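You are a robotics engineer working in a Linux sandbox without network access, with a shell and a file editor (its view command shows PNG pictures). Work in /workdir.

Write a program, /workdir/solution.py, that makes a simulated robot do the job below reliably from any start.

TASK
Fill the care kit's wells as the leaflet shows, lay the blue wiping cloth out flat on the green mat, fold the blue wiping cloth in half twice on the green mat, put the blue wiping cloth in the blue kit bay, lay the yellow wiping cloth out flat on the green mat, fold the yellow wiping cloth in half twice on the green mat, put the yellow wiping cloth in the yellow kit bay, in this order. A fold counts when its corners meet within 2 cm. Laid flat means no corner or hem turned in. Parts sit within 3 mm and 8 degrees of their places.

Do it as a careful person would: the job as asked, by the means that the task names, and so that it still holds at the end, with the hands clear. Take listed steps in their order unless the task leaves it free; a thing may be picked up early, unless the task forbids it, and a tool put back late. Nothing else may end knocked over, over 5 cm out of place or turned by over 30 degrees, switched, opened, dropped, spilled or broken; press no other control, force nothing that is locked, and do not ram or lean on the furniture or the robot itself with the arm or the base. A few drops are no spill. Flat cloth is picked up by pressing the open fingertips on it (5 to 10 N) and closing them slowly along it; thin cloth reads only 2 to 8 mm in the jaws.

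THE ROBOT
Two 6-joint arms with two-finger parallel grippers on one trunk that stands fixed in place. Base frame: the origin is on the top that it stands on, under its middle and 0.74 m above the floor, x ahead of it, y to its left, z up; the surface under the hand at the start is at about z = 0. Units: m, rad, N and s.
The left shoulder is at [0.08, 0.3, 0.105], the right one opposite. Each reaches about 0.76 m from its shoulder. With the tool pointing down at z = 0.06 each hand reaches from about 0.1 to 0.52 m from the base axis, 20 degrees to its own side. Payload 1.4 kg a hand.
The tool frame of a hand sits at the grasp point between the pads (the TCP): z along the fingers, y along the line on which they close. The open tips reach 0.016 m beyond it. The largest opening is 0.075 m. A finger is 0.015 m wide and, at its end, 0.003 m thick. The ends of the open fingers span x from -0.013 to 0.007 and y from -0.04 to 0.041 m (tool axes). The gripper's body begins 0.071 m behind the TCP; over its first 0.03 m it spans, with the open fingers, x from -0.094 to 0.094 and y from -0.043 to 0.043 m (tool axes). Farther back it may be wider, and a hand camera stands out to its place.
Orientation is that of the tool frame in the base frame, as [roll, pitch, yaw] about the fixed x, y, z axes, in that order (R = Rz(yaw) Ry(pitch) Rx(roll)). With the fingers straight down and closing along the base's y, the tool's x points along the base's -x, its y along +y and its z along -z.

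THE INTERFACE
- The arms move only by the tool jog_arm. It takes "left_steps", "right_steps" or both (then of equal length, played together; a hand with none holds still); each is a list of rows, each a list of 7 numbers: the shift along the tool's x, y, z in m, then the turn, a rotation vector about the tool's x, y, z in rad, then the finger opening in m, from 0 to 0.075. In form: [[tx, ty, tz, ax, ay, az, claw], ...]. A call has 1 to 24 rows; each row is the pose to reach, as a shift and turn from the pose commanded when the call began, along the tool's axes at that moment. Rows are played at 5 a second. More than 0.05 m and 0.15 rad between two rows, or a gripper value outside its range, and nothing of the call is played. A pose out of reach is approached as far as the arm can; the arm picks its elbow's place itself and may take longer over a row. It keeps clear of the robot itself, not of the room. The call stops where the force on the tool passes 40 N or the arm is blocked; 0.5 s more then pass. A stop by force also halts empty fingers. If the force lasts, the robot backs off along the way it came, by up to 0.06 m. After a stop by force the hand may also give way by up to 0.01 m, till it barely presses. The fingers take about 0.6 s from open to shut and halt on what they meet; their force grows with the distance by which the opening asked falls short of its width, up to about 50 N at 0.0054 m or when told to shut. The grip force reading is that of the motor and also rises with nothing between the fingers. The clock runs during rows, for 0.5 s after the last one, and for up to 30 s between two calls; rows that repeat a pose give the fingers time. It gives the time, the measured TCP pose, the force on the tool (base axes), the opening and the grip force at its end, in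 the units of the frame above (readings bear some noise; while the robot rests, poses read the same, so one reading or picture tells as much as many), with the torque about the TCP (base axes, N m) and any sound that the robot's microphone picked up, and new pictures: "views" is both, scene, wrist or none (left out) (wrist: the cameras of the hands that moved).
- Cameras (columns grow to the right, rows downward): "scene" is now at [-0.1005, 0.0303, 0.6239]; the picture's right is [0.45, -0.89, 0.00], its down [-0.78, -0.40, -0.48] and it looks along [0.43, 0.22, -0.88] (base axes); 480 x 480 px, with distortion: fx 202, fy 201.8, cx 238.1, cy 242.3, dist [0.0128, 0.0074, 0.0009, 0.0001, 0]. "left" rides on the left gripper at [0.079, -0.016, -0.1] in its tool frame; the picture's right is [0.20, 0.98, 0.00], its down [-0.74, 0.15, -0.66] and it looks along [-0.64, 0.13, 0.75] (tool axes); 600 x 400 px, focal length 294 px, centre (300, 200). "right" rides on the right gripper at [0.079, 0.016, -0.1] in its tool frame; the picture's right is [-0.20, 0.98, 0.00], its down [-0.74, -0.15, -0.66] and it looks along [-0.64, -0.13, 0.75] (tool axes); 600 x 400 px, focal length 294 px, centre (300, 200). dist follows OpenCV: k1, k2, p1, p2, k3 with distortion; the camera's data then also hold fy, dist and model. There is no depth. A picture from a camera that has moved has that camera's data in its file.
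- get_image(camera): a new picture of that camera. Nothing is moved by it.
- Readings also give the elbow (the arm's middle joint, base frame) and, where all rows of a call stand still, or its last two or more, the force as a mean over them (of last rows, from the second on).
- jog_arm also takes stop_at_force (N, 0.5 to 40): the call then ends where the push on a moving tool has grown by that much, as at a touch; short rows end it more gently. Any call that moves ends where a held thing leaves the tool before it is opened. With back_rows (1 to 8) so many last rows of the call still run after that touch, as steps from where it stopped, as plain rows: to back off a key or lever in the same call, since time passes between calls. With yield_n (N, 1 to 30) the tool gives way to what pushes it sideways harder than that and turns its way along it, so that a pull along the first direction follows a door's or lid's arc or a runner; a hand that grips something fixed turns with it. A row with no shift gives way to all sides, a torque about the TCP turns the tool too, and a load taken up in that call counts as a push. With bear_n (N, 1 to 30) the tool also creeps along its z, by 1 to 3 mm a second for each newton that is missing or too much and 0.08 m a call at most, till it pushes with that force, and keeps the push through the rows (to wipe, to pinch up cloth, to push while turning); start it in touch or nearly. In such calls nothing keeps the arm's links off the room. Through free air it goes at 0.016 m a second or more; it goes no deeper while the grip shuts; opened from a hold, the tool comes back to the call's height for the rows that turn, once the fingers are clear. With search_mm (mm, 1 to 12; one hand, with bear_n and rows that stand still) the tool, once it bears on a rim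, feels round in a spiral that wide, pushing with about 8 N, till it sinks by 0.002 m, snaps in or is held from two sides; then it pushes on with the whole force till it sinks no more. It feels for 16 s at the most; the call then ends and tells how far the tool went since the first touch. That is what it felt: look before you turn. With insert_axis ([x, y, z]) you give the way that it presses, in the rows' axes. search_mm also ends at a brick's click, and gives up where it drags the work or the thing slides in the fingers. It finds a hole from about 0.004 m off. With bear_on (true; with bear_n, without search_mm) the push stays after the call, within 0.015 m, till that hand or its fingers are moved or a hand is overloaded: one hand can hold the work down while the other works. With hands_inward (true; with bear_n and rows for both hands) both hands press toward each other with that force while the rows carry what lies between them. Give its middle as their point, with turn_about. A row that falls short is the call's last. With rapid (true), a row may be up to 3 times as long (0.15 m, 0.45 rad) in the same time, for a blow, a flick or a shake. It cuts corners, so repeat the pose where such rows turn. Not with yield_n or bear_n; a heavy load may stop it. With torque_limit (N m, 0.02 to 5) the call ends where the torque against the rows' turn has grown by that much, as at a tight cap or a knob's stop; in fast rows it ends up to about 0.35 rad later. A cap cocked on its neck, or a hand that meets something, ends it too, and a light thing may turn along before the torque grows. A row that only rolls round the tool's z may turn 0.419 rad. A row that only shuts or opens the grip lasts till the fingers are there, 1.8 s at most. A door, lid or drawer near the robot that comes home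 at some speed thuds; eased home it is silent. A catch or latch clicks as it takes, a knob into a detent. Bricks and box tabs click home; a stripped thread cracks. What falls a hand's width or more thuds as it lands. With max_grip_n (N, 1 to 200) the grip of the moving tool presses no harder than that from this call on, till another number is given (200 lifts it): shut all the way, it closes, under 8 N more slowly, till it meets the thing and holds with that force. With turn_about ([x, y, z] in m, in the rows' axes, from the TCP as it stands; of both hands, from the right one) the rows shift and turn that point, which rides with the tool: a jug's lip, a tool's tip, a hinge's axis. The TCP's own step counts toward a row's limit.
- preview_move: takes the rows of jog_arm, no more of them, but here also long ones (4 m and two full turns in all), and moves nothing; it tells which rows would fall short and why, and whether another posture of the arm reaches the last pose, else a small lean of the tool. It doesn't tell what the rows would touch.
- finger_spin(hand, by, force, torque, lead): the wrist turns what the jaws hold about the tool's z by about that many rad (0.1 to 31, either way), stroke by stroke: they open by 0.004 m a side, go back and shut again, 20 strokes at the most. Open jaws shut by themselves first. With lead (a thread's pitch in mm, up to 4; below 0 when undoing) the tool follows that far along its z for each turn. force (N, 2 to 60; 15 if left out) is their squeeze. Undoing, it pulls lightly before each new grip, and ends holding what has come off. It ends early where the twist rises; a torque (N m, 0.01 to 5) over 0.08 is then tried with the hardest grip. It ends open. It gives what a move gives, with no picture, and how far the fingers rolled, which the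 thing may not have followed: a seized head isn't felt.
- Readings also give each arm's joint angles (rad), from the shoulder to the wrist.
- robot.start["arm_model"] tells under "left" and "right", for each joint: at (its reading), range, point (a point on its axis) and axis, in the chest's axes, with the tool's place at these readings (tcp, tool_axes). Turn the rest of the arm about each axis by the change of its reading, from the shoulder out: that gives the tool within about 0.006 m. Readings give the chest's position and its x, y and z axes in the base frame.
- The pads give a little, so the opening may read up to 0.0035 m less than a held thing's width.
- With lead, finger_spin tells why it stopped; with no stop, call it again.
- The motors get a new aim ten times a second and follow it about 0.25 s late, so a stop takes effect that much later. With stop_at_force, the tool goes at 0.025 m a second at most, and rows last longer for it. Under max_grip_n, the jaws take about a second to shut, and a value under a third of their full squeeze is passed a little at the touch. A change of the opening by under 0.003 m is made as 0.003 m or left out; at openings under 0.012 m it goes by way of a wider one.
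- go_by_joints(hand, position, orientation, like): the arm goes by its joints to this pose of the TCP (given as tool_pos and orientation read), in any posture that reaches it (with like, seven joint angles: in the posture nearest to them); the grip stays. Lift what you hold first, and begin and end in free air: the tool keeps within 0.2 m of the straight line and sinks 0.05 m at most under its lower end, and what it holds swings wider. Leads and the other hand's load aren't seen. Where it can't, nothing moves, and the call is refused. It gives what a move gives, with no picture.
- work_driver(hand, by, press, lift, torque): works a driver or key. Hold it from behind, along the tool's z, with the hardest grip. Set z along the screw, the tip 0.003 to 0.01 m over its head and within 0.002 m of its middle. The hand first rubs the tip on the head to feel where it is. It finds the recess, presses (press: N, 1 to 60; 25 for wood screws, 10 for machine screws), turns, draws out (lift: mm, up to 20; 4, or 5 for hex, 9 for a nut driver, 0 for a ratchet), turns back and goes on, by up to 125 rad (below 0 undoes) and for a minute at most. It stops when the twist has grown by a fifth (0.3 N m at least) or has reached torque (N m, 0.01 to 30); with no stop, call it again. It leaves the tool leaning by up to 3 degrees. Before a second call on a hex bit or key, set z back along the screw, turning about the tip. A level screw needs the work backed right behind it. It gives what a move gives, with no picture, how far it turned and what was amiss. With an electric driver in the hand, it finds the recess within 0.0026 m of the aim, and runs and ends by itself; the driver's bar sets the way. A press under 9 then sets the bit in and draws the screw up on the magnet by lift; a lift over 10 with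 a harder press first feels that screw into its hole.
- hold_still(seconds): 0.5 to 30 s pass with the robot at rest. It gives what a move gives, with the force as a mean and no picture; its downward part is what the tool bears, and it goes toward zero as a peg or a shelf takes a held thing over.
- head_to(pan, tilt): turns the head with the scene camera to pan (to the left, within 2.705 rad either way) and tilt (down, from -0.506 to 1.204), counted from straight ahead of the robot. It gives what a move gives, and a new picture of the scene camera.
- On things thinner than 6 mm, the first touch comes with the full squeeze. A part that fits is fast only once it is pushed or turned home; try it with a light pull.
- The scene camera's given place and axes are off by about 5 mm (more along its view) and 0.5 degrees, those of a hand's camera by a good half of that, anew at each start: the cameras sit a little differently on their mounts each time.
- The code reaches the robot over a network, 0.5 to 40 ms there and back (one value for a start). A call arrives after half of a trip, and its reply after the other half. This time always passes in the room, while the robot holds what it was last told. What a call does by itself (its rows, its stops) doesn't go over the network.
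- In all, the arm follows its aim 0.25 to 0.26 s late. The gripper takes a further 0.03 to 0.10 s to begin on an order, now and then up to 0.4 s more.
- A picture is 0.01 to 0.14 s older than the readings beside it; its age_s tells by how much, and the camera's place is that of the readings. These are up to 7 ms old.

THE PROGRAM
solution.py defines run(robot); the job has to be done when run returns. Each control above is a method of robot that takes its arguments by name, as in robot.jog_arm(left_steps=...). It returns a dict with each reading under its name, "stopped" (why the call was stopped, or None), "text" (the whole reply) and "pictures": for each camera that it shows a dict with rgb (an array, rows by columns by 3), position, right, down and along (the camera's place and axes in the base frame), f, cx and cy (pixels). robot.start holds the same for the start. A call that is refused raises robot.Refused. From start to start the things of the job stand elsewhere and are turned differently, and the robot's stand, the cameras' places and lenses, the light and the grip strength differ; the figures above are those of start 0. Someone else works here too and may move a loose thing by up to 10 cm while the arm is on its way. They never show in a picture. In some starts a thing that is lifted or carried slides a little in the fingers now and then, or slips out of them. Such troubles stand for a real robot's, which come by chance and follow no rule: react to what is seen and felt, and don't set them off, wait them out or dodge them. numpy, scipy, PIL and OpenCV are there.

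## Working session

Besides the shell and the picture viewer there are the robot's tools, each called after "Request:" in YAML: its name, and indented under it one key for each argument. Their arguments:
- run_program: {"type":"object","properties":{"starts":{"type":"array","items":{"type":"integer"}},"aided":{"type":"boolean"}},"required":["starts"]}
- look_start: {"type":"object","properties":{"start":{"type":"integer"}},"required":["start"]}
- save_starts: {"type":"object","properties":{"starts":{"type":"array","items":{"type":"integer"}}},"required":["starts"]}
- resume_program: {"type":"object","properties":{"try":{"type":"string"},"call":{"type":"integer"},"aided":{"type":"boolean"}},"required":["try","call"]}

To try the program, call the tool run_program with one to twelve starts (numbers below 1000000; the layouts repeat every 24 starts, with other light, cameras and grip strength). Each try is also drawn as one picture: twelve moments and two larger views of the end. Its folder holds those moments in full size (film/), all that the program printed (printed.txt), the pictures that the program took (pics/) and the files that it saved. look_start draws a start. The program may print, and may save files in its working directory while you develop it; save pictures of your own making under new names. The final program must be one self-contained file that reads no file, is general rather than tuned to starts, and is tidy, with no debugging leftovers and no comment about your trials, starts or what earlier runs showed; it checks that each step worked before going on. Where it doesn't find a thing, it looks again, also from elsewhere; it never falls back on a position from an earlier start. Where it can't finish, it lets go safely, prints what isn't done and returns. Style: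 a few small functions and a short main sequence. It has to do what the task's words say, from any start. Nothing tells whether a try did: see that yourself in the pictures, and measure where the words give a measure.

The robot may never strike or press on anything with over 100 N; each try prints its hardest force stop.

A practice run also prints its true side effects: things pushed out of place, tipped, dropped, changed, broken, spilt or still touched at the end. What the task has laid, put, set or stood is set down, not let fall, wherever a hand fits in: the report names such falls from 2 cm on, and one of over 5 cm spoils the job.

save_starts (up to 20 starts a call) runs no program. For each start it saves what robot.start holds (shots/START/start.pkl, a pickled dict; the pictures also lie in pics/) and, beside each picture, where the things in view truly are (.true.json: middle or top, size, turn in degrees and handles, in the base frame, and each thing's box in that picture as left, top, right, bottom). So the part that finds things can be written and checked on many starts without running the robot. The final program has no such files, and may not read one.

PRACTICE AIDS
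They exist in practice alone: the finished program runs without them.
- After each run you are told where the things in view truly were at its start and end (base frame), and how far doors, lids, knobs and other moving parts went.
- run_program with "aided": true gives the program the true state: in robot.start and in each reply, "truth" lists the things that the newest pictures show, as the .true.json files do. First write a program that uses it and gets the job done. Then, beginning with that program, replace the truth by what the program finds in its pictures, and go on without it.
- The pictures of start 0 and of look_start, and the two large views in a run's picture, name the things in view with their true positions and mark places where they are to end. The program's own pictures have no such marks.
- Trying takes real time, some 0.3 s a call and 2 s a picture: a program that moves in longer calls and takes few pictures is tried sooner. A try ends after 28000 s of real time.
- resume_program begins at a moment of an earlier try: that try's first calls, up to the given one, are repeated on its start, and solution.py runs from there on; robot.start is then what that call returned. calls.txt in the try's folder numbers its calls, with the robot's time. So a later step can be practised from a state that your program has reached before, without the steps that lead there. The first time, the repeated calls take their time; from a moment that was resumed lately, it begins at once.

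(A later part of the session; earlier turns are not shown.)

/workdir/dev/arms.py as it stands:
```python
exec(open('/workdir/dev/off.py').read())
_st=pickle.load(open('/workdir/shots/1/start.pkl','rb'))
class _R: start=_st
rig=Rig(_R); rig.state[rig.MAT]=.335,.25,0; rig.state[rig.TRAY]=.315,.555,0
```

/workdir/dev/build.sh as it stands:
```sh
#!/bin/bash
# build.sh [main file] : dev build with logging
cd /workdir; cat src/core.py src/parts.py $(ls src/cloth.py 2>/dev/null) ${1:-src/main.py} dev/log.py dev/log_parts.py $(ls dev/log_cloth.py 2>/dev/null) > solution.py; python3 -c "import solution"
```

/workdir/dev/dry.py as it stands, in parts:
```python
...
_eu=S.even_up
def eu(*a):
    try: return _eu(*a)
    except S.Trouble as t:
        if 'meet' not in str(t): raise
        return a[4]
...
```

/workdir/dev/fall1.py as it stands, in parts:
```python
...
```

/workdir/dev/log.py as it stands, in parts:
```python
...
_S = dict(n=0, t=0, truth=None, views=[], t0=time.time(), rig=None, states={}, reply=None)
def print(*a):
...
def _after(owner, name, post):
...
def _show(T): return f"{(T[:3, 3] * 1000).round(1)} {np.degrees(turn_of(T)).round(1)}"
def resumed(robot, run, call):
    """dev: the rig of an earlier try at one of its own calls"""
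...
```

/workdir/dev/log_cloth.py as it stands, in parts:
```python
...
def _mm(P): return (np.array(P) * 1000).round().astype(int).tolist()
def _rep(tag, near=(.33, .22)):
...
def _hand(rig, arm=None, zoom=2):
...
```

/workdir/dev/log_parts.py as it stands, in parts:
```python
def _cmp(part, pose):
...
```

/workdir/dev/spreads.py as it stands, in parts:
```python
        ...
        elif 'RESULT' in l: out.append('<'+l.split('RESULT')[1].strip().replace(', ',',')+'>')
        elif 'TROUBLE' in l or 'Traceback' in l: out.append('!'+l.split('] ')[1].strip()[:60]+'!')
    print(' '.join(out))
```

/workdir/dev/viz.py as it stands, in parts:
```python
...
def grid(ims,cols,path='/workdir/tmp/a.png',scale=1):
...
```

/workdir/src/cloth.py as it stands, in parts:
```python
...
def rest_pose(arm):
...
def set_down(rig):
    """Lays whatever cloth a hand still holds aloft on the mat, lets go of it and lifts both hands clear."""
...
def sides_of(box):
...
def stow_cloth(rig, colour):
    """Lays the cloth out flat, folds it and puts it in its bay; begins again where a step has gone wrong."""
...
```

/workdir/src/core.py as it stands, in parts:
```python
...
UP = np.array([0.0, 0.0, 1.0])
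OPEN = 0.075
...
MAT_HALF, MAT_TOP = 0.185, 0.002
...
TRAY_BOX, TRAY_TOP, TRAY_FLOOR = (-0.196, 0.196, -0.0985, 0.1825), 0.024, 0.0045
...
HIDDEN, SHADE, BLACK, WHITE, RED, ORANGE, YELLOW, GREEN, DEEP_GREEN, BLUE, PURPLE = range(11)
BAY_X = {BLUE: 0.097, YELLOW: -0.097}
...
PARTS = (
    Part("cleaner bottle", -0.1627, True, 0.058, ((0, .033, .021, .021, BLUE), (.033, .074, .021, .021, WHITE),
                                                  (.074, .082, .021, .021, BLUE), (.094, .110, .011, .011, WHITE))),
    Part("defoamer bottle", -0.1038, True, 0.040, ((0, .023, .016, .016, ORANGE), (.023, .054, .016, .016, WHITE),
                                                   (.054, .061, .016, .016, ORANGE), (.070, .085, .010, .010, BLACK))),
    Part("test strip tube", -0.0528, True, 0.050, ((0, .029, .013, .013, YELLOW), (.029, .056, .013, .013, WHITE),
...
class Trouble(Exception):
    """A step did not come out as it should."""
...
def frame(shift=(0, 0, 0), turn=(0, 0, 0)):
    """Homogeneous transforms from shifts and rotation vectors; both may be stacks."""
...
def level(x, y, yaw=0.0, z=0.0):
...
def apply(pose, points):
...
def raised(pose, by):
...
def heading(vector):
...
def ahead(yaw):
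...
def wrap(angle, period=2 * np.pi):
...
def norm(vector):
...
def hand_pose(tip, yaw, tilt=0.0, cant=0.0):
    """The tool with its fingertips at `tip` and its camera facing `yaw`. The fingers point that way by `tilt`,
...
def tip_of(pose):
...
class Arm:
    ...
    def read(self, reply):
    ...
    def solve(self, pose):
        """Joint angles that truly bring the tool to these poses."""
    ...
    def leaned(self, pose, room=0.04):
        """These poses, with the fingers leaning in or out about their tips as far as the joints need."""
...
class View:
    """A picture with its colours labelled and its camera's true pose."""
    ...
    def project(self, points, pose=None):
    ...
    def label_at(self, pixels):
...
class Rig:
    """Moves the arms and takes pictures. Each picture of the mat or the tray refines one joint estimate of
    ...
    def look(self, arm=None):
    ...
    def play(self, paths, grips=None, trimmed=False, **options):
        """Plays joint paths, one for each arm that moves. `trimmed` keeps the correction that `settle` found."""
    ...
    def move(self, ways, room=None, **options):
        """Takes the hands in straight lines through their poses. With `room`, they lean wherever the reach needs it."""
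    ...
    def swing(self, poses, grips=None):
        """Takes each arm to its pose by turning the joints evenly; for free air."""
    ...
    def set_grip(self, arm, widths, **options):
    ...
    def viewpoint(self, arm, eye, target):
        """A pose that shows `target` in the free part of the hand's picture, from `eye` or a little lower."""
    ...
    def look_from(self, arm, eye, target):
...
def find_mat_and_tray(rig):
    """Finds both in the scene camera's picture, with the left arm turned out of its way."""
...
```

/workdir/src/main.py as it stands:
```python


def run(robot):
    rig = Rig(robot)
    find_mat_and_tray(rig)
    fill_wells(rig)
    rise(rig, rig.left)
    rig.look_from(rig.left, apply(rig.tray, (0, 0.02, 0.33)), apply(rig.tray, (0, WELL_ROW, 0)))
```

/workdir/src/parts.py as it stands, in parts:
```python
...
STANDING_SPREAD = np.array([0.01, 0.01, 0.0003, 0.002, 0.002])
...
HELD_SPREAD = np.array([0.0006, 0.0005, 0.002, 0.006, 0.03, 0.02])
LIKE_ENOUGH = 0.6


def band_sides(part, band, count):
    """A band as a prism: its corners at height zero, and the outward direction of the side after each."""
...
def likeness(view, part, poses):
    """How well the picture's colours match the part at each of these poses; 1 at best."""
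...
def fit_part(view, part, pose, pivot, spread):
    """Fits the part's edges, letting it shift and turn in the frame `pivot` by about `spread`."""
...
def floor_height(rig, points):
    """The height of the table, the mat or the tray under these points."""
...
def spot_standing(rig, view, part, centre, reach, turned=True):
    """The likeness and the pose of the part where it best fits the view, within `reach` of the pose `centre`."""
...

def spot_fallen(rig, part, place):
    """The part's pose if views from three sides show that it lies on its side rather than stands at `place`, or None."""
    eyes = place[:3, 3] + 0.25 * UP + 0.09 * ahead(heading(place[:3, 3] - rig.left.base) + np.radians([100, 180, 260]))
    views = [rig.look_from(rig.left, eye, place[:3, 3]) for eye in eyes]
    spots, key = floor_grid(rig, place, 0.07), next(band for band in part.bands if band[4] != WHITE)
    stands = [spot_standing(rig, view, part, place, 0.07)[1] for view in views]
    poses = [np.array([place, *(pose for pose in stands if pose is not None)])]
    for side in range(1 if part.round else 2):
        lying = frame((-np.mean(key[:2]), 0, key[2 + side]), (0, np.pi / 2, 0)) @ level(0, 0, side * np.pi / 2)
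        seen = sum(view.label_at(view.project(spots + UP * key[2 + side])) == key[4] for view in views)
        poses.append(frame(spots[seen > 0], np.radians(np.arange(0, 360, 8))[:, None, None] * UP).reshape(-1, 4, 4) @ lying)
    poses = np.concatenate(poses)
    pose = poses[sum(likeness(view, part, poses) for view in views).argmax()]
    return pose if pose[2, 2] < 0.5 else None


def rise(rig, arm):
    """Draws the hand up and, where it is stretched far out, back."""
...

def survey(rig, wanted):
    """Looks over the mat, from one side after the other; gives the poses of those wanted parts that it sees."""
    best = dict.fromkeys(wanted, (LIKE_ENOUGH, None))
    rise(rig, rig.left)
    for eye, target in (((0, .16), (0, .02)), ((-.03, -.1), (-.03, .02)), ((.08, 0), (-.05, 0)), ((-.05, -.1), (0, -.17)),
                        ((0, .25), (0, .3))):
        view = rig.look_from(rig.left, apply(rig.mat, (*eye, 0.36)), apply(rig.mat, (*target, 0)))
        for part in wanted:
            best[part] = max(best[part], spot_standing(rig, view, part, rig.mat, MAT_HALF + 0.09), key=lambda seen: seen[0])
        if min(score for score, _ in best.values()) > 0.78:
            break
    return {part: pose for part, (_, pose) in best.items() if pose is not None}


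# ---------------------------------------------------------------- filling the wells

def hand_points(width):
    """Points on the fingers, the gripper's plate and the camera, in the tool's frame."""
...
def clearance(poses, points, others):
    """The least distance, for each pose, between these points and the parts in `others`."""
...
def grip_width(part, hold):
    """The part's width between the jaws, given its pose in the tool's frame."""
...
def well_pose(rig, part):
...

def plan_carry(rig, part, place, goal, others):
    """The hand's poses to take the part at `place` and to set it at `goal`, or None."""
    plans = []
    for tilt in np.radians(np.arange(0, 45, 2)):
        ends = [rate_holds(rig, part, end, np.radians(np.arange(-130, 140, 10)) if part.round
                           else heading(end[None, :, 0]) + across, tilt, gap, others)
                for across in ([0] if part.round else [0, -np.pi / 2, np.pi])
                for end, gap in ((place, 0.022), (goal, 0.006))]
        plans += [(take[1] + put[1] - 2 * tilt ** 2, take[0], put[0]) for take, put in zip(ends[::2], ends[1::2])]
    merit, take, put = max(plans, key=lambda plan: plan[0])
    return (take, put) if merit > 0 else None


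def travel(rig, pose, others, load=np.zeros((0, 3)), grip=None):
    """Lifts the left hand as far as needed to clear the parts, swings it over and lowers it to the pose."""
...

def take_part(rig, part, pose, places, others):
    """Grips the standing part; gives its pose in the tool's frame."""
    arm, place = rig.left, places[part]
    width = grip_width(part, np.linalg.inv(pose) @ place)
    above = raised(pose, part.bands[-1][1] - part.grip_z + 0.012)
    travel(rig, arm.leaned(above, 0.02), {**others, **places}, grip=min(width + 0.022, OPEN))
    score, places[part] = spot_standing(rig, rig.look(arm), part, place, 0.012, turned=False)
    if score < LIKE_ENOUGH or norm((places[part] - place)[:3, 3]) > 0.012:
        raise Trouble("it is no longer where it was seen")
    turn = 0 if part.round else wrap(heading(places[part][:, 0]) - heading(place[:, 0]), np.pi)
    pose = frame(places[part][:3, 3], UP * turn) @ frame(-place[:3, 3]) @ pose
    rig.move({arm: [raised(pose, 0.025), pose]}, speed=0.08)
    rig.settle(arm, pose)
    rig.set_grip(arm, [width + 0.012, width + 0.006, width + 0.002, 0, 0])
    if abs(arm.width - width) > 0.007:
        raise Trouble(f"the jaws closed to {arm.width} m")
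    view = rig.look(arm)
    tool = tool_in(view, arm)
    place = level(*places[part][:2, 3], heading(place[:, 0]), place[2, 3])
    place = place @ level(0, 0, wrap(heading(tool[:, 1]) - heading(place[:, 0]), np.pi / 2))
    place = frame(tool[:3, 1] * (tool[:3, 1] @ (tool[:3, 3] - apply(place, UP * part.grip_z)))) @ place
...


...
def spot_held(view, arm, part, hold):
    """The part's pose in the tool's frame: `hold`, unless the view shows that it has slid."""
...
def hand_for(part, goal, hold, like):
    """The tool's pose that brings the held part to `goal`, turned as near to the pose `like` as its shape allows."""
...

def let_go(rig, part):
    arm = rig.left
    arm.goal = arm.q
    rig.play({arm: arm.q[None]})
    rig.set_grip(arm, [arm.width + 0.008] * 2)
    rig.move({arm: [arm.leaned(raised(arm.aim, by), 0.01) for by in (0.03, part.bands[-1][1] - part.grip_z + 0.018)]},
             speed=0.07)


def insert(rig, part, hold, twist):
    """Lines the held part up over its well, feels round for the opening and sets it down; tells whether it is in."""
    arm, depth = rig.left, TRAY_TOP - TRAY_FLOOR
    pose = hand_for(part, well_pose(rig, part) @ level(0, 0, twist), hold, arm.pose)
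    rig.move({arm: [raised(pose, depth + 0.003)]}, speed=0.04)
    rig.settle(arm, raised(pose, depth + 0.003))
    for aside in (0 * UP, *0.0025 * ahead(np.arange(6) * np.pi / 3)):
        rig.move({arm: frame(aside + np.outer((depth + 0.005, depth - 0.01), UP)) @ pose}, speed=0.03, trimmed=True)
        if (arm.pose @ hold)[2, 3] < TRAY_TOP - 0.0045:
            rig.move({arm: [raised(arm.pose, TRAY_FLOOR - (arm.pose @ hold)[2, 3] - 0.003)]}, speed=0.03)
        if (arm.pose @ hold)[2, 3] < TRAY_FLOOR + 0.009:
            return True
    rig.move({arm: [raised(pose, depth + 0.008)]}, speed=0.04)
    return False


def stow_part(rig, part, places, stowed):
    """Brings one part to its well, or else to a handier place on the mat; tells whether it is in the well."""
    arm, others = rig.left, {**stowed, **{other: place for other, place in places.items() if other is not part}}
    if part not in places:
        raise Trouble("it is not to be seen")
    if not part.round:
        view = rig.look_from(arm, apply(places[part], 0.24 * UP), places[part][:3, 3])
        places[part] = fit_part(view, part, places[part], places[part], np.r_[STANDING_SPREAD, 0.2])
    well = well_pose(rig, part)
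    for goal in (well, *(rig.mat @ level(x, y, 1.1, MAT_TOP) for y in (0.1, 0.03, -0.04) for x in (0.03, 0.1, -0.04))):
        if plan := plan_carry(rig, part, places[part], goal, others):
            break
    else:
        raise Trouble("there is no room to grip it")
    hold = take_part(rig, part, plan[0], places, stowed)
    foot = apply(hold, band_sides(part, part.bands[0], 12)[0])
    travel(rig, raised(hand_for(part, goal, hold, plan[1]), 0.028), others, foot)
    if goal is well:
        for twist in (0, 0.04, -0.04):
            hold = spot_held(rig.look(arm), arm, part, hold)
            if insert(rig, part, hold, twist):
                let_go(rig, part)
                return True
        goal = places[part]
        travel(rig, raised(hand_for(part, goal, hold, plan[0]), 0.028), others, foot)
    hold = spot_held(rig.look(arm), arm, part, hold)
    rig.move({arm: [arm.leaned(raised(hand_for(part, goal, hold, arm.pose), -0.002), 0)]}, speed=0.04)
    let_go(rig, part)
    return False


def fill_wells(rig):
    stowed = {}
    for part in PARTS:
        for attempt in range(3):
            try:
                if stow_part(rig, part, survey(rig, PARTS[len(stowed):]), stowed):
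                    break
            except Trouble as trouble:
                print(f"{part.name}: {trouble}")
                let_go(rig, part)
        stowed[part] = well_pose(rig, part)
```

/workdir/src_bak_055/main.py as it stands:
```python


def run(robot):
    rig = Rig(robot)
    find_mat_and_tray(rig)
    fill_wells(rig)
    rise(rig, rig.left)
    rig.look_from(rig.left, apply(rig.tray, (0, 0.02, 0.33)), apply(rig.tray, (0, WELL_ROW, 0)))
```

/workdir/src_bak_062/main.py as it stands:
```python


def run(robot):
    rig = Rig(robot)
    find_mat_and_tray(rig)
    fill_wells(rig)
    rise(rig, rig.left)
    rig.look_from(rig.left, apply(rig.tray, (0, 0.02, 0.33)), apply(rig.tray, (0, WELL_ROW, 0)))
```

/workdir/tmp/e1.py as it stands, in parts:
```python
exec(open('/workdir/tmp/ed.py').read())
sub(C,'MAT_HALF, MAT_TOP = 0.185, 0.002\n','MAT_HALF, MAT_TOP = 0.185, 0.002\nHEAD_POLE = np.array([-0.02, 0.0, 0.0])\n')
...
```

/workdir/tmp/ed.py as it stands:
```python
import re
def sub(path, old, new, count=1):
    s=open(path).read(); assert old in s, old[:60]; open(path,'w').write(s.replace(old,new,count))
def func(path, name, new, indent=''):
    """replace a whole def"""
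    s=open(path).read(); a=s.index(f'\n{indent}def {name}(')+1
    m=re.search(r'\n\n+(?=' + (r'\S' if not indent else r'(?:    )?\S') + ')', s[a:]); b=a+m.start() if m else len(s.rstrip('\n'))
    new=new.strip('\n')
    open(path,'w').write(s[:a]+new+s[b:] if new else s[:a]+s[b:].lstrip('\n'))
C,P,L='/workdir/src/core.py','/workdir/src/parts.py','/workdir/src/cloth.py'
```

View /workdir/tmp/a.png

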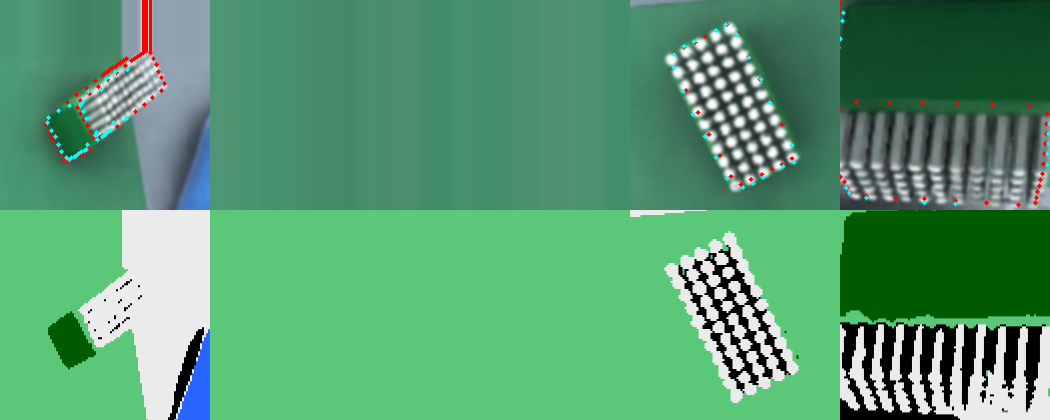

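```bash
cd /workdir
python3 - <<'EOF'
exec(open('tmp/ed.py').read())
sub(P,'''    return pose if pose[2, 2] < 0.5 else None
''','''    if pose[2, 2] > 0.5:
        return None
    return lid_first(views[1], part, pose) if part.bands[-1][4] == PURPLE else pose
''')
sub(P,'def spot_fallen(','''def lid_first(view, part, pose):
    """The pose of a square case that lies flat, turned so that the dark seam of its lid is where it belongs."""
    middle = apply(pose, part.bands[-1][1] / 2 * UP)
    poses = frame(middle, np.arange(4)[:, None] * np.pi / 2 * UP) @ frame(-middle) @ pose
    across = apply(poses, np.outer(part.bands[0][1] + np.linspace(-0.007, 0.007, 15), UP)) + UP * part.bands[0][3]
    light = ndimage.map_coordinates(view.rgb.mean(2), np.moveaxis(view.project(across), -1, 0)[::-1], order=1)
    return poses[(ndimage.grey_closing(light, (1, 7)) - light)[:, 2:-2].max(1).argmax()]


def spot_fallen(''')
func(P,'let_go','''
def let_go(rig, part):
    """Opens the jaws and lifts them clear; a part that they still hold in the air is first lowered on to what is under it."""
    arm, tip = rig.left, tip_of(rig.left.pose)
    drop = tip[2] - part.grip_z - floor_height(rig, tip)
    if arm.grip == 0 and arm.width > 0.015 and drop > 0.015:
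        with contextlib.suppress(Trouble):
            rig.move({arm: [arm.leaned(raised(arm.aim, -drop), 0)]}, speed=0.04)
    arm.goal = arm.q
    rig.play({arm: arm.q[None]})
    rig.set_grip(arm, [arm.width + 0.008] * 2)
    rig.move({arm: [arm.leaned(raised(arm.aim, by), 0.01) for by in (0.03, part.bands[-1][1] - part.grip_z + 0.018)]},
             speed=0.07)


def stand_up(rig, part, place, others):
    """Grips the fallen part at a slant and stands it on the mat, or else lays it where that can be done."""
    arm, points, middle = rig.left, hand_points(OPEN), part.grip_z * UP
    grips = hand_pose(middle, *np.radians(np.mgrid[0:360:90, -90:91:5].reshape(2, -1))) @ frame(0.008 * UP)
    grips = grips[(np.abs((place @ grips)[:, 2, 1]) < 0.1) & ((place @ grips)[:, 2, 2] < -0.5)]
    x, y, turn = np.mgrid[-0.08:0.13:0.05, -0.12:0.13:0.06, 0:2 * np.pi:np.pi / 6].reshape(3, -1)
    spots = rig.mat @ frame(np.c_[x, y, np.full_like(x, MAT_TOP)], np.outer(turn, UP))

    def merit(poses):
        floor = (apply(poses, points)[..., 2] - floor_height(rig, apply(poses, points))).min(1)
        room = np.min([arm.room(poses), arm.room(raised(poses, 0.04)), 50 * floor, 10 * clearance(poses, points, others)], 0)
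        return np.where(room > 0.03, room.clip(max=0.2) - poses[:, 2, 2], -9)

    takes = merit(place @ grips)
    for goals in (spots, spots @ frame(-apply(place, middle) * [1, 1, 0] - floor_height(rig, place[:3, 3]) * UP) @ place):
        puts = np.array([merit(goals @ grip) if take > 0 else np.full(len(goals), -9) for grip, take in zip(grips, takes)])
        if puts.max() > 0:
            break
    else:
        raise Trouble("there is no room to stand it up")
    grip, goal = np.unravel_index((takes[:, None] + puts).argmax(), puts.shape)
    take, put = place @ grips[grip], goals[goal] @ grips[grip]
    rings = [band_sides(part, band, 12)[0] + z * UP for band in part.bands for z in band[:2]]
    travel(rig, raised(take, 0.04), others, grip=OPEN)
    rig.move({arm: [take]}, speed=0.06)
    rig.set_grip(arm, [0.06, 0.05, 0.04, 0, 0])
    travel(rig, raised(put, 0.03), others, apply(np.linalg.inv(grips[grip]), np.vstack(rings)))
    rig.move({arm: [raised(put, -0.003)]}, speed=0.03)
    let_go(rig, part)
''')
sub(P,'def stow_part(','''def check_seated(view, rig, part):
    """Checks that the part stands out of its well by no more than it should."""
    depth = TRAY_TOP - TRAY_FLOOR
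    shown = part._replace(bands=[(max(foot, depth), *rest) for foot, *rest in part.bands])
    seated, perched = likeness(view, shown, frame([0 * UP, depth * UP]) @ well_pose(rig, part))
    if seated < max(0.4, perched - 0.1):
        raise Trouble("it is not seated in its well")


def stow_part(''')
s=open(P).read(); a=s.index('    hold = take_part(rig, part, plan[0], places, stowed)')
s=s[:a]+'''    hold = take_part(rig, part, plan[0], places, stowed)
    foot = apply(hold, band_sides(part, part.bands[0], 12)[0])
    travel(rig, raised(hand_for(part, goal, hold, plan[1]), 0.028), others, foot)
    if goal is well:
        for twist in (0, 0.04, -0.04):
            hold = spot_held(rig.look(arm), arm, part, hold)
            if insert(rig, part, hold, twist):
                let_go(rig, part)
                check_seated(rig.look(arm), rig, part)
                return True
        goal = places[part]
        travel(rig, raised(hand_for(part, goal, hold, plan[0]), 0.028), others, foot)
    hold = spot_held(rig.look(arm), arm, part, hold)
    rig.move({arm: [arm.leaned(raised(hand_for(part, goal, hold, arm.pose), -0.002), 0)]}, speed=0.04)
    let_go(rig, part)
    return False


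def fill_well(rig, part):
    """Puts the part in its well, after those before it. After a mishap it is sought anew, and stood up if it has fallen."""
    stowed, mishap = {other: well_pose(rig, other) for other in PARTS[:PARTS.index(part)]}, False
    for _ in range(7):
        try:
            places = survey(rig, PARTS[len(stowed):])
            others = {**stowed, **{other: place for other, place in places.items() if other is not part}}
            if mishap and (fallen := spot_fallen(rig, part, places[part])) is not None:
                stand_up(rig, part, fallen, others)
            elif stow_part(rig, part, places[part], others):
                return
        except Trouble as trouble:
            print(f"Seeking the {part.name} again: {trouble}.")
            let_go(rig, part)
            mishap = True
    raise Trouble("it would not go in")
'''
open(P,'w').write(s)
sub(P,'def stow_part(rig, part, places, stowed):','def stow_part(rig, part, place, others):')
sub(P,'''    arm, others = rig.left, {**stowed, **{other: place for other, place in places.items() if other is not part}}
    if part not in places:
        raise Trouble("it is not to be seen")
    if not part.round:
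        view = rig.look_from(arm, apply(places[part], 0.24 * UP), places[part][:3, 3])
        places[part] = fit_part(view, part, places[part], places[part], np.r_[STANDING_SPREAD, 0.2])
    well = well_pose(rig, part)
''','''    arm, well = rig.left, well_pose(rig, part)
    if not part.round:
        view = rig.look_from(arm, apply(place, 0.24 * UP), place[:3, 3])
        place = fit_part(view, part, place, place, np.r_[STANDING_SPREAD, 0.2])
''')
sub(P,'plan_carry(rig, part, places[part], goal, others)','plan_carry(rig, part, place, goal, others)')
sub(P,'hold = take_part(rig, part, plan[0], places, stowed)','hold = take_part(rig, part, plan[0], place, others)')
sub(P,'        goal = places[part]\n','        goal = place\n')
sub(P,'def take_part(rig, part, pose, places, others):','def take_part(rig, part, pose, place, others):')
sub(P,'''    arm, place = rig.left, places[part]
    width = grip_width(part, np.linalg.inv(pose) @ place)
''','''    arm, width = rig.left, grip_width(part, np.linalg.inv(pose) @ place)
''')
sub(P,'{**others, **places}, grip','{**others, part: place}, grip')
sub(P,'''    score, places[part] = spot_standing(rig, rig.look(arm), part, place, 0.012, turned=False)
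    if score < LIKE_ENOUGH or norm((places[part] - place)[:3, 3]) > 0.012:''','''    score, seen = spot_standing(rig, rig.look(arm), part, place, 0.012, turned=False)
    if score < LIKE_ENOUGH or norm((seen - place)[:3, 3]) > 0.012:''')
sub(P,'wrap(heading(places[part][:, 0]) - heading','wrap(heading(seen[:, 0]) - heading')
sub(P,'pose = frame(places[part][:3, 3], UP * turn)','pose = frame(seen[:3, 3], UP * turn)')
sub(P,'level(*places[part][:2, 3],','level(*seen[:2, 3],')
func(P,'survey','''
def survey(rig, wanted):
    """Looks over the mat, from one side after the other; gives the poses of those wanted parts that it sees.

    The first one must be among them, even if it hardly looks like itself."""
    best = {part: (0.3 if part is wanted[0] else LIKE_ENOUGH, None) for part in wanted}
    rise(rig, rig.left)
    for eye, target in SURVEY:
        view = rig.look_from(rig.left, apply(rig.mat, (*eye, 0.36)), apply(rig.mat, (*target, 0)))
        for part in wanted:
            best[part] = max(best[part], spot_standing(rig, view, part, rig.mat, MAT_HALF + 0.09), key=lambda seen: seen[0])
        if min(score for score, _ in best.values()) > 0.78:
            break
    if best[wanted[0]][1] is None:
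        raise Trouble("it is not to be seen")
    return {part: pose for part, (_, pose) in best.items() if pose is not None}
''')
sub(P,'LIKE_ENOUGH = 0.6\n','''LIKE_ENOUGH = 0.6
# Where the camera is and where it looks to find the parts, in the mat's frame.
SURVEY = (((0, .16), (0, .02)), ((-.03, -.1), (-.03, .02)), ((.02, .02), (.13, 0)), ((-.05, -.1), (0, -.17)), ((0, .25), (0, .3)))
''')
open('src/main.py','w').write('''

# ---------------------------------------------------------------- the job

def run(robot):
    rig = Rig(robot)
    steps = [(f"putting the {part.name} in its well", fill_well, part) for part in PARTS]
    steps += [(f"laying out, folding and stowing the {name} cloth", stow_cloth, colour)
              for name, colour in (("blue", BLUE), ("yellow", YELLOW))]
    try:
        find_mat_and_tray(rig)
        while steps:
            _, step, thing = steps[0]
            step(rig, thing)
            del steps[0]
    except Trouble as trouble:
        print(f"Stopped at {steps[0][0]}: {trouble}.")
        print("Not done:", "; ".join(name for name, _, _ in steps))
        set_down(rig)
    with contextlib.suppress(Trouble):
        rig.swing({arm: rest_pose(arm) for arm in rig.arms})
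''')
EOF
grep -n "places" src/parts.py | head -20
cat > tmp/t.py <<'EOF'
exec(open('/workdir/dev/arms.py').read())
ims=[]; arm=rig.left
G=np.stack(np.meshgrid(np.arange(.8,-.15,-.004),np.arange(.65,0,-.004),[.02]),-1)[:,:,0][...,[1,0,2]]
for eye,target in SURVEY:
    pose=rig.viewpoint(arm,apply(rig.mat,(*eye,.36)),apply(rig.mat,(*target,0))); arm.goal=arm.solve(pose); P=pose@arm.mount
    pic=dict(_st['pictures']['left']); pic.update(position=P[:3,3],right=P[:3,0],down=P[:3,1],along=P[:3,2],rgb=pic['rgb']*0+200); v=View(pic,arm)
    seen=v.label_at(v.project(G))!=HIDDEN; f=floor_height(rig,G)
    ims.append(np.dstack([seen*200,(f==MAT_TOP)*150+seen*50,(f>MAT_TOP)*200])); print(v.eye)
grid(ims,5)
EOF
python3 tmp/t.py | head
```

```text
400:            places = survey(rig, PARTS[len(stowed):])
401:            others = {**stowed, **{other: place for other, place in places.items() if other is not part}}
402:            if mishap and (fallen := spot_fallen(rig, part, places[part])) is not None:
404:            elif stow_part(rig, part, places[part], others):
[0.335 0.41  0.34 ]
[0.305 0.15  0.32 ]
[0.355 0.27  0.36 ]
[0.285 0.15  0.36 ]
[0.335 0.5   0.36 ]
```

View /workdir/tmp/a.png

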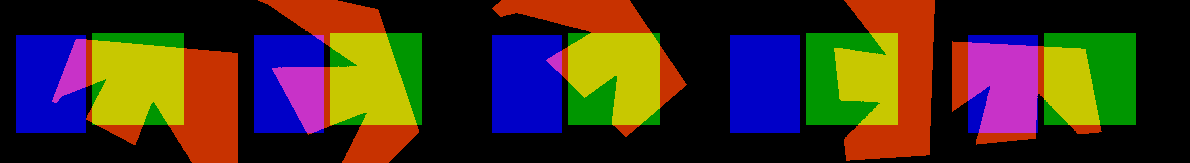

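```bash
cd /workdir && cat > dev/log_main.py <<'EOF'
def _before(name, pre):
    f = globals()[name]
    def g(*a, **k):
        pre(*a, **k); return f(*a, **k)
    globals()[name] = g
def _gaps(tag, near):
    P = _rep(tag, near)
    if P is None: return
    D = P[:, None] - P; d = np.sort(norm(D[..., :2])[np.triu_indices(4, 1)]); d3 = np.sort(norm(D)[np.triu_indices(4, 1)])
    print('RESULT', tag, *((_mm(d[:2]), _mm(d3[:2])) if tag == 'half' else (_mm(d[-1]), _mm(d3[-1]))))
_before('stow_cloth', lambda rig, colour: print('CLOTH', colour))
_before('fold_across', lambda *a: print('FOLD1')); _before('fold_along', lambda *a: print('FOLD2')); _before('put_in_bay', lambda *a: print('BAY'))
_after(None, 'sight_folded', lambda box, *a: _gaps('half' if sides_of(box).max() > .22 else 'quarter', box.mean(0)[:2]))
def _bay(o, rig, colour):
    c = apply(rig.tray, (BAY_X[colour], 0, .01)); _gaps('bay', c[:2]); v = _S['cur']
    u = np.arange(.13, -.13, -.001); G = c + u[:, None, None] * [1, 0, 0] + u[None, :, None] * [0, 1, 0]
    cv2.imwrite(f"bay_{_S['n']:04d}.png", cv2.remap(v.rgb, v.project(G).astype(np.float32), None, cv2.INTER_CUBIC).clip(0, 255).astype(np.uint8)[..., ::-1])
_after(None, 'check_in_bay', _bay)
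def _seat(view, rig, part):
    depth = TRAY_TOP - TRAY_FLOOR; shown = part._replace(bands=[(max(foot, depth), *rest) for foot, *rest in part.bands])
    print('SEATED', part.name, likeness(view, shown, frame([0 * UP, depth * UP]) @ well_pose(rig, part)).round(2), _cmp(part, well_pose(rig, part)))
_before('check_seated', _seat)
_after(None, 'spot_fallen', lambda o, rig, part, place: print('FALLEN', part.name, o is not None and _show(o), _cmp(part, place if o is None else o)))
_before('stand_up', lambda *a: print('STANDUP'))
def _limit(*a, **k):
    if time.time() - _S['t0'] > 60 * float(open('/workdir/dev/limit').read()): raise SystemError('time cap')
_before('sight_cloth', _limit)
EOF
echo 85 > dev/limit
sed -i 's#\$(ls dev/log_cloth.py 2>/dev/null) >#dev/log_cloth.py dev/log_main.py $2 >#' dev/build.sh
cat > dev/x_batch.py <<'EOF'
_nip = nip
def nip(rig, pinches):
    _nip(rig, pinches)
    if any(w.step for w in pinches.values()): _hand(rig)
def _try_fallen(rig, part, place, others):
    if (PARTS.index(part) + int(os.getcwd().split('start')[-1])) % 3 == 0: spot_fallen(rig, part, place)
_before('stow_part', _try_fallen)
EOF
cat > dev/m_dry2.py <<'EOF'


def run(robot):
    rig = resumed(robot, '010_start1', 163); r = np.random.default_rng(0); out = []
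    for colour in (BLUE, YELLOW): stow_cloth(rig, colour)
    for k in range(int(os.environ.get('M', 0))):
        part = PARTS[k % 7]; side = 0 if part.round else r.integers(2); key = part.bands[0]
        place = level(r.uniform(.18, .46), r.uniform(.1, .4), r.uniform(0, 6.28), .002) @ frame((-.02, 0, key[2 + side]), (0, np.pi / 2, 0)) @ level(0, 0, side * np.pi / 2)
        rig.swing({rig.left: rig.viewpoint(rig.left, (.3, .25, .28), (.33, .25, 0))}, {rig.left: OPEN}); t = time.time(); H = []
        for a in np.radians([100, 180, 260]): rig.viewpoint(rig.left, place[:3, 3] + .25 * UP + .09 * ahead(heading(place[:3, 3] - rig.left.base) + a), place[:3, 3])
        old = rig.set_grip; rig.set_grip = lambda arm, w: (H.append(arm.aim), old(arm, w))
        try: stand_up(rig, part, place, {}); res = _show(H[1] @ np.linalg.inv(H[0]) @ place), np.degrees(np.arccos([-H[0][2, 2], -H[1][2, 2]])).round()
        except Trouble as e: res = e
        rig.set_grip = old; out.append(f'{part.name} {place[:2, 3].round(2)} {res} {time.time() - t:.1f}')
    print('\n'.join(out))
EOF
sed -i 's/^def eu(\*a):/def eu(*a,**k):/; s/try: return _eu(\*a)/try: return _eu(*a,**k)/' dev/dry.py
dev/build.sh dev/m_dry2.py && M=21 N=069 FROM=f,N,N,Q,Q python3 dev/dry.py 040_start9 | grep -v STANDUP | cut -c1-150 | tail -26; grep -c . /tmp/069_start1/log.txt; grep -n "Beginning\|Laying\|release at" /tmp/069_start1/log.txt | cut -c1-150 | head -8
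```

```text
[568 675s] cleaner bottle [0.34 0.18] ('[190.1 115.   20. ] [-11.6  89.5  11.6]', array([0., 0.])) 0.3
defoamer bottle [0.17 0.35] ('[246.2 129.9  -1. ] [ 0.  -0.   0.1]', array([35., 55.])) 0.3
test strip tube [0.37 0.32] ('[246.2 129.9  -1. ] [ 0.   0.  30.1]', array([40., 50.])) 0.3
grease pot [0.42 0.34] ('[224.2 129.5  22. ] [-0.8 90.   0.8]', array([0., 0.])) 0.2
drain stopper [0.42 0.13] ('[243.4 108.   17. ] [-63.8  72.6  63.8]', array([0., 0.])) 0.5
fuse case [0.43 0.24] ('[246.2 129.9  -1. ] [ 0.  -0.   0.1]', array([45., 45.])) 0.6
hand brush [0.28 0.09] ('[246.2 129.9  -1. ] [0.  0.  0.1]', array([45., 45.])) 0.6
cleaner bottle [0.38 0.31] ('[246.2 129.9  -1. ] [ 0.  -0.   0.1]', array([45., 45.])) 0.5
defoamer bottle [0.27 0.4 ] ('[206.5 134.7  15. ] [ 5.5 89.9 -5.5]', array([0., 0.])) 0.4
test strip tube [0.38 0.31] ('[246.2 129.9  -1. ] [0.  0.  0.1]', array([45., 45.])) 0.6
grease pot [0.29 0.16] ('[246.2 129.9  -1. ] [ 0.  -0.   0.1]', array([40., 50.])) 0.4
drain stopper [0.35 0.19] ('[396.2 130.1  -1. ] [ 0.   0.  60.1]', array([40., 50.])) 0.3
fuse case [0.46 0.22] ('[246.2 129.9  -1. ] [  0.   -0.  120.1]', array([40., 50.])) 0.3
hand brush [0.28 0.26] ('[246.2 129.9  -1. ] [  0.   -0.  120.1]', array([45., 45.])) 0.6
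cleaner bottle [0.29 0.35] ('[246.2 129.9  -1. ] [ 0.  -0.   0.1]', array([30., 60.])) 0.4
defoamer bottle [0.34 0.14] ('[226.4 164.6  15. ] [ 47.   80.8 -47. ]', array([0., 0.])) 0.2
test strip tube [0.39 0.19] ('[210.6 165.   12. ] [ 34.8  85.  -34.8]', array([0., 0.])) 0.2
grease pot [0.18 0.18] ('[246.2 129.9  -1. ] [ 0.  -0.   0.1]', array([45., 45.])) 0.5
drain stopper [0.3  0.32] ('[266.4 138.5  17. ] [ 114.6   23.4 -114.6]', array([0., 0.])) 0.6
fuse case [0.28 0.15] ('[246.2 129.9  -1. ] [ 0.  -0.  90.1]', array([40., 50.])) 0.3
hand brush [0.35 0.21] ('[246.2 129.9  -1. ] [ 0.  -0.   0.1]', array([45., 45.])) 0.6
[568 675s] END real 19 cpu 19 pics 36

119
10:[183 34s]   release at [[485, 368, 12], [457, 94, 12]] aim [[485, 368, 12], [457, 94, 12]] [0.003, 0.003]
24:[228 95s]   release at [[416, 122, 16]] aim [[416, 122, 16]] [0.003]
36:[260 134s]   release at [[342, 612, 16]] aim [[342, 612, 16]] [0.003]
48:[286 173s]   release at [[485, 368, 12], [457, 94, 12]] aim [[485, 368, 12], [457, 94, 12]] [0.003, 0.003]
62:[331 234s]   release at [[416, 122, 16]] aim [[416, 122, 16]] [0.003]
74:[363 273s]   release at [[148, 612, 16]] aim [[148, 612, 16]] [0.003]
```

```bash
cd /workdir && python3 - <<'EOF'
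exec(open('tmp/ed.py').read())
func(P,'stand_up','''
def plan_standing_up(rig, part, place, others):
    """The hand's poses to take the fallen part at a slant and stand it on the mat, or else to lay it where that can be done."""
    arm, points, middle = rig.left, hand_points(OPEN), part.grip_z * UP
    grips = hand_pose(middle, *np.radians(np.mgrid[0:360:90, -90:91:5].reshape(2, -1))) @ frame(0.008 * UP)
    grips = grips[(np.abs((place @ grips)[:, 2, 1]) < 0.1) & ((place @ grips)[:, 2, 2] < -0.5)]
    x, y, turn = np.mgrid[-0.08:0.13:0.05, -0.12:0.13:0.06, 0:2 * np.pi:np.pi / 6].reshape(3, -1)
    standing = rig.mat @ frame(np.c_[x, y, np.full_like(x, MAT_TOP)], np.outer(turn, UP))
    standing = standing[clearance(standing, [middle], others) > 0.06]
    lying = standing @ frame(-apply(place, middle) * [1, 1, 0] - floor_height(rig, place[:3, 3]) * UP) @ place

    def merit(poses):
        floor = (apply(poses, points)[..., 2] - floor_height(rig, apply(poses, points))).min(1)
        room = np.min([arm.room(poses), arm.room(raised(poses, 0.04)), 50 * floor, 10 * clearance(poses, points, others)], 0)
        return np.where(room > 0.03, room.clip(max=0.2) - poses[:, 2, 2], -9)

    handy = np.max([merit(lying @ grip) for grip in grips[np.abs(grips[:, 2, 2] + 0.7) < 0.03]], 0).clip(max=0)
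    for goals, bonus in ((standing, 0), (lying, handy)):
        merits = merit(place @ grips)[:, None] + [merit(goals @ grip) for grip in grips] + bonus
        if (merits > 0).any():
            grip, goal = np.unravel_index(merits.argmax(), merits.shape)
            return place @ grips[grip], goals[goal] @ grips[grip]
    raise Trouble("there is no room to stand it up")


def stand_up(rig, part, place, others):
    arm, (take, put) = rig.left, plan_standing_up(rig, part, place, others)
    rings = np.vstack([band_sides(part, band, 12)[0] + z * UP for band in part.bands for z in band[:2]])
    travel(rig, raised(take, 0.04), others, grip=OPEN)
    rig.move({arm: [take]}, speed=0.06)
    rig.set_grip(arm, [0.06, 0.05, 0.04, 0, 0])
    travel(rig, raised(put, 0.03), others, apply(np.linalg.inv(take) @ place, rings))
    rig.move({arm: [raised(put, -0.003)]}, speed=0.03)
    let_go(rig, part)
''')
EOF
dev/build.sh dev/m_dry2.py && M=7 N=069 FROM=f,N,N,Q,Q python3 dev/dry.py 040_start9 | grep -v STANDUP | cut -c1-150 | tail -9
cat > dev/m_dry3.py <<'EOF'


def run(robot):
    global survey, spot_standing, fit_part, spot_held, check_seated
    rig = resumed(robot, '010_start1', 163); P = {p: level(.22 + .04 * i, .12 + .13 * (i % 3), 1.4, .002) for i, p in enumerate(PARTS)}
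    spot_standing = lambda rig, view, part, *a, **k: (.9, P[part]); fit_part = lambda v, part, pose, *a: pose; spot_held = lambda v, a, p, h: h
    old = rig.set_grip
    for part in PARTS:
        def sg(arm, w, **k): old(arm, w, **k); arm.width = max(arm.width, grip_width(part, np.linalg.inv(arm.aim) @ P[part]) if w[-1] == 0 else 0)
        rig.set_grip = sg; fill_well(rig, part); print('ok', part.name)
EOF
dev/build.sh dev/m_dry3.py dev/x_batch.py && N=069 python3 dev/dry.py 040_start9 > /dev/null; grep -v foot /tmp/069_start1/log.txt | grep "ok\|Trace\|again\|FALLEN\|LOGERR" | cut -c1-220 | head -20
```

```text
[436 408s] cleaner bottle [0.34 0.18] ('[205.  89.  20.] [-35.  85.  35.]', array([0., 0.])) 1.2
defoamer bottle [0.17 0.35] ('[246.2 129.9  -1. ] [ 0.  -0.   0.1]', array([35., 55.])) 0.7
test strip tube [0.37 0.32] ('[246.2 129.9  -1. ] [ 0.   0.  30.1]', array([40., 50.])) 0.7
grease pot [0.42 0.34] ('[227.3 118.5  22. ] [-24.3  87.6  24.3]', array([0., 0.])) 1.2
drain stopper [0.42 0.13] ('[243.4 108.   17. ] [-63.8  72.6  63.8]', array([0., 0.])) 1.2
fuse case [0.43 0.24] ('[246.2 129.9  -1. ] [ 0.  -0.   0.1]', array([45., 45.])) 0.7
hand brush [0.28 0.09] ('[246.2 129.9  -1. ] [0.  0.  0.1]', array([45., 45.])) 0.7
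[436 408s] END real 17 cpu 17 pics 36

[173 18s]  took 0.042 vs truth [  76.8 -576.8   -2. ] tilt 0.0/0
[183 30s] ok cleaner bottle
[191 42s]  took 0.032 
[200 53s] Seeking the defoamer bottle again: it is not seated in its well.
[212 67s] FALLEN defoamer bottle False 
[217 73s]  took 0.032 
[226 84s] Seeking the defoamer bottle again: it is not seated in its well.
[238 98s] FALLEN defoamer bottle False 
[243 103s]  took 0.032 
[252 114s] Seeking the defoamer bottle again: it is not seated in its well.
[264 128s] FALLEN defoamer bottle False 
[269 134s]  took 0.032 
[278 145s] Seeking the defoamer bottle again: it is not seated in its well.
[290 158s] FALLEN defoamer bottle False 
[295 164s]  took 0.032 
[304 175s] Seeking the defoamer bottle again: it is not seated in its well.
[316 189s] FALLEN defoamer bottle False 
[321 194s]  took 0.032 
[330 205s] Seeking the defoamer bottle again: it is not seated in its well.
[342 219s] FALLEN defoamer bottle False 
```

```bash
cd /workdir && cat >> dev/x_batch.py <<'EOF'
def _soft(name, post=None):
    f = globals()[name]
    def g(*a):
        try: f(*a)
        except Trouble as t:
            print('SOFT', name, t)
            if post: post(None, *a)
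    globals()[name] = g
_soft('check_seated'); _soft('check_in_bay', _bay)
EOF
dev/build.sh dev/m_dry3.py dev/x_batch.py && N=069 python3 dev/dry.py 040_start9 > /dev/null; grep -v foot /tmp/069_start1/log.txt | grep "\] ok\|Trace\|again\|LOGERR" | cut -c1-220 | head -20
dev/build.sh dev/m_dry2.py dev/x_batch.py && N=069 FROM=7,3,f,N,N,Q,Q python3 dev/dry.py 040_start9 > /dev/null; grep "Trace\|again\|LOGERR\|END\|SOFT" /tmp/069_start1/log.txt | cut -c1-220 | head
sed -i "s/elif 'TROUBLE' in l or 'Traceback' in l:/elif 'TROUBLE' in l or 'Traceback' in l or ' again: ' in l or 'Stopped at' in l or 'SOFT' in l:/; s/\[:60\]/[-60:]/" dev/spreads.py
dev/build.sh src/main.py dev/x_batch.py
```

```text
[183 30s] ok cleaner bottle
[200 53s] ok defoamer bottle
[223 78s] ok test strip tube
[242 104s] ok grease pot
[259 128s] ok drain stopper
[284 153s] ok fuse case
[303 178s] ok hand brush
[468 416s] END real 27 cpu 28 pics 54
```

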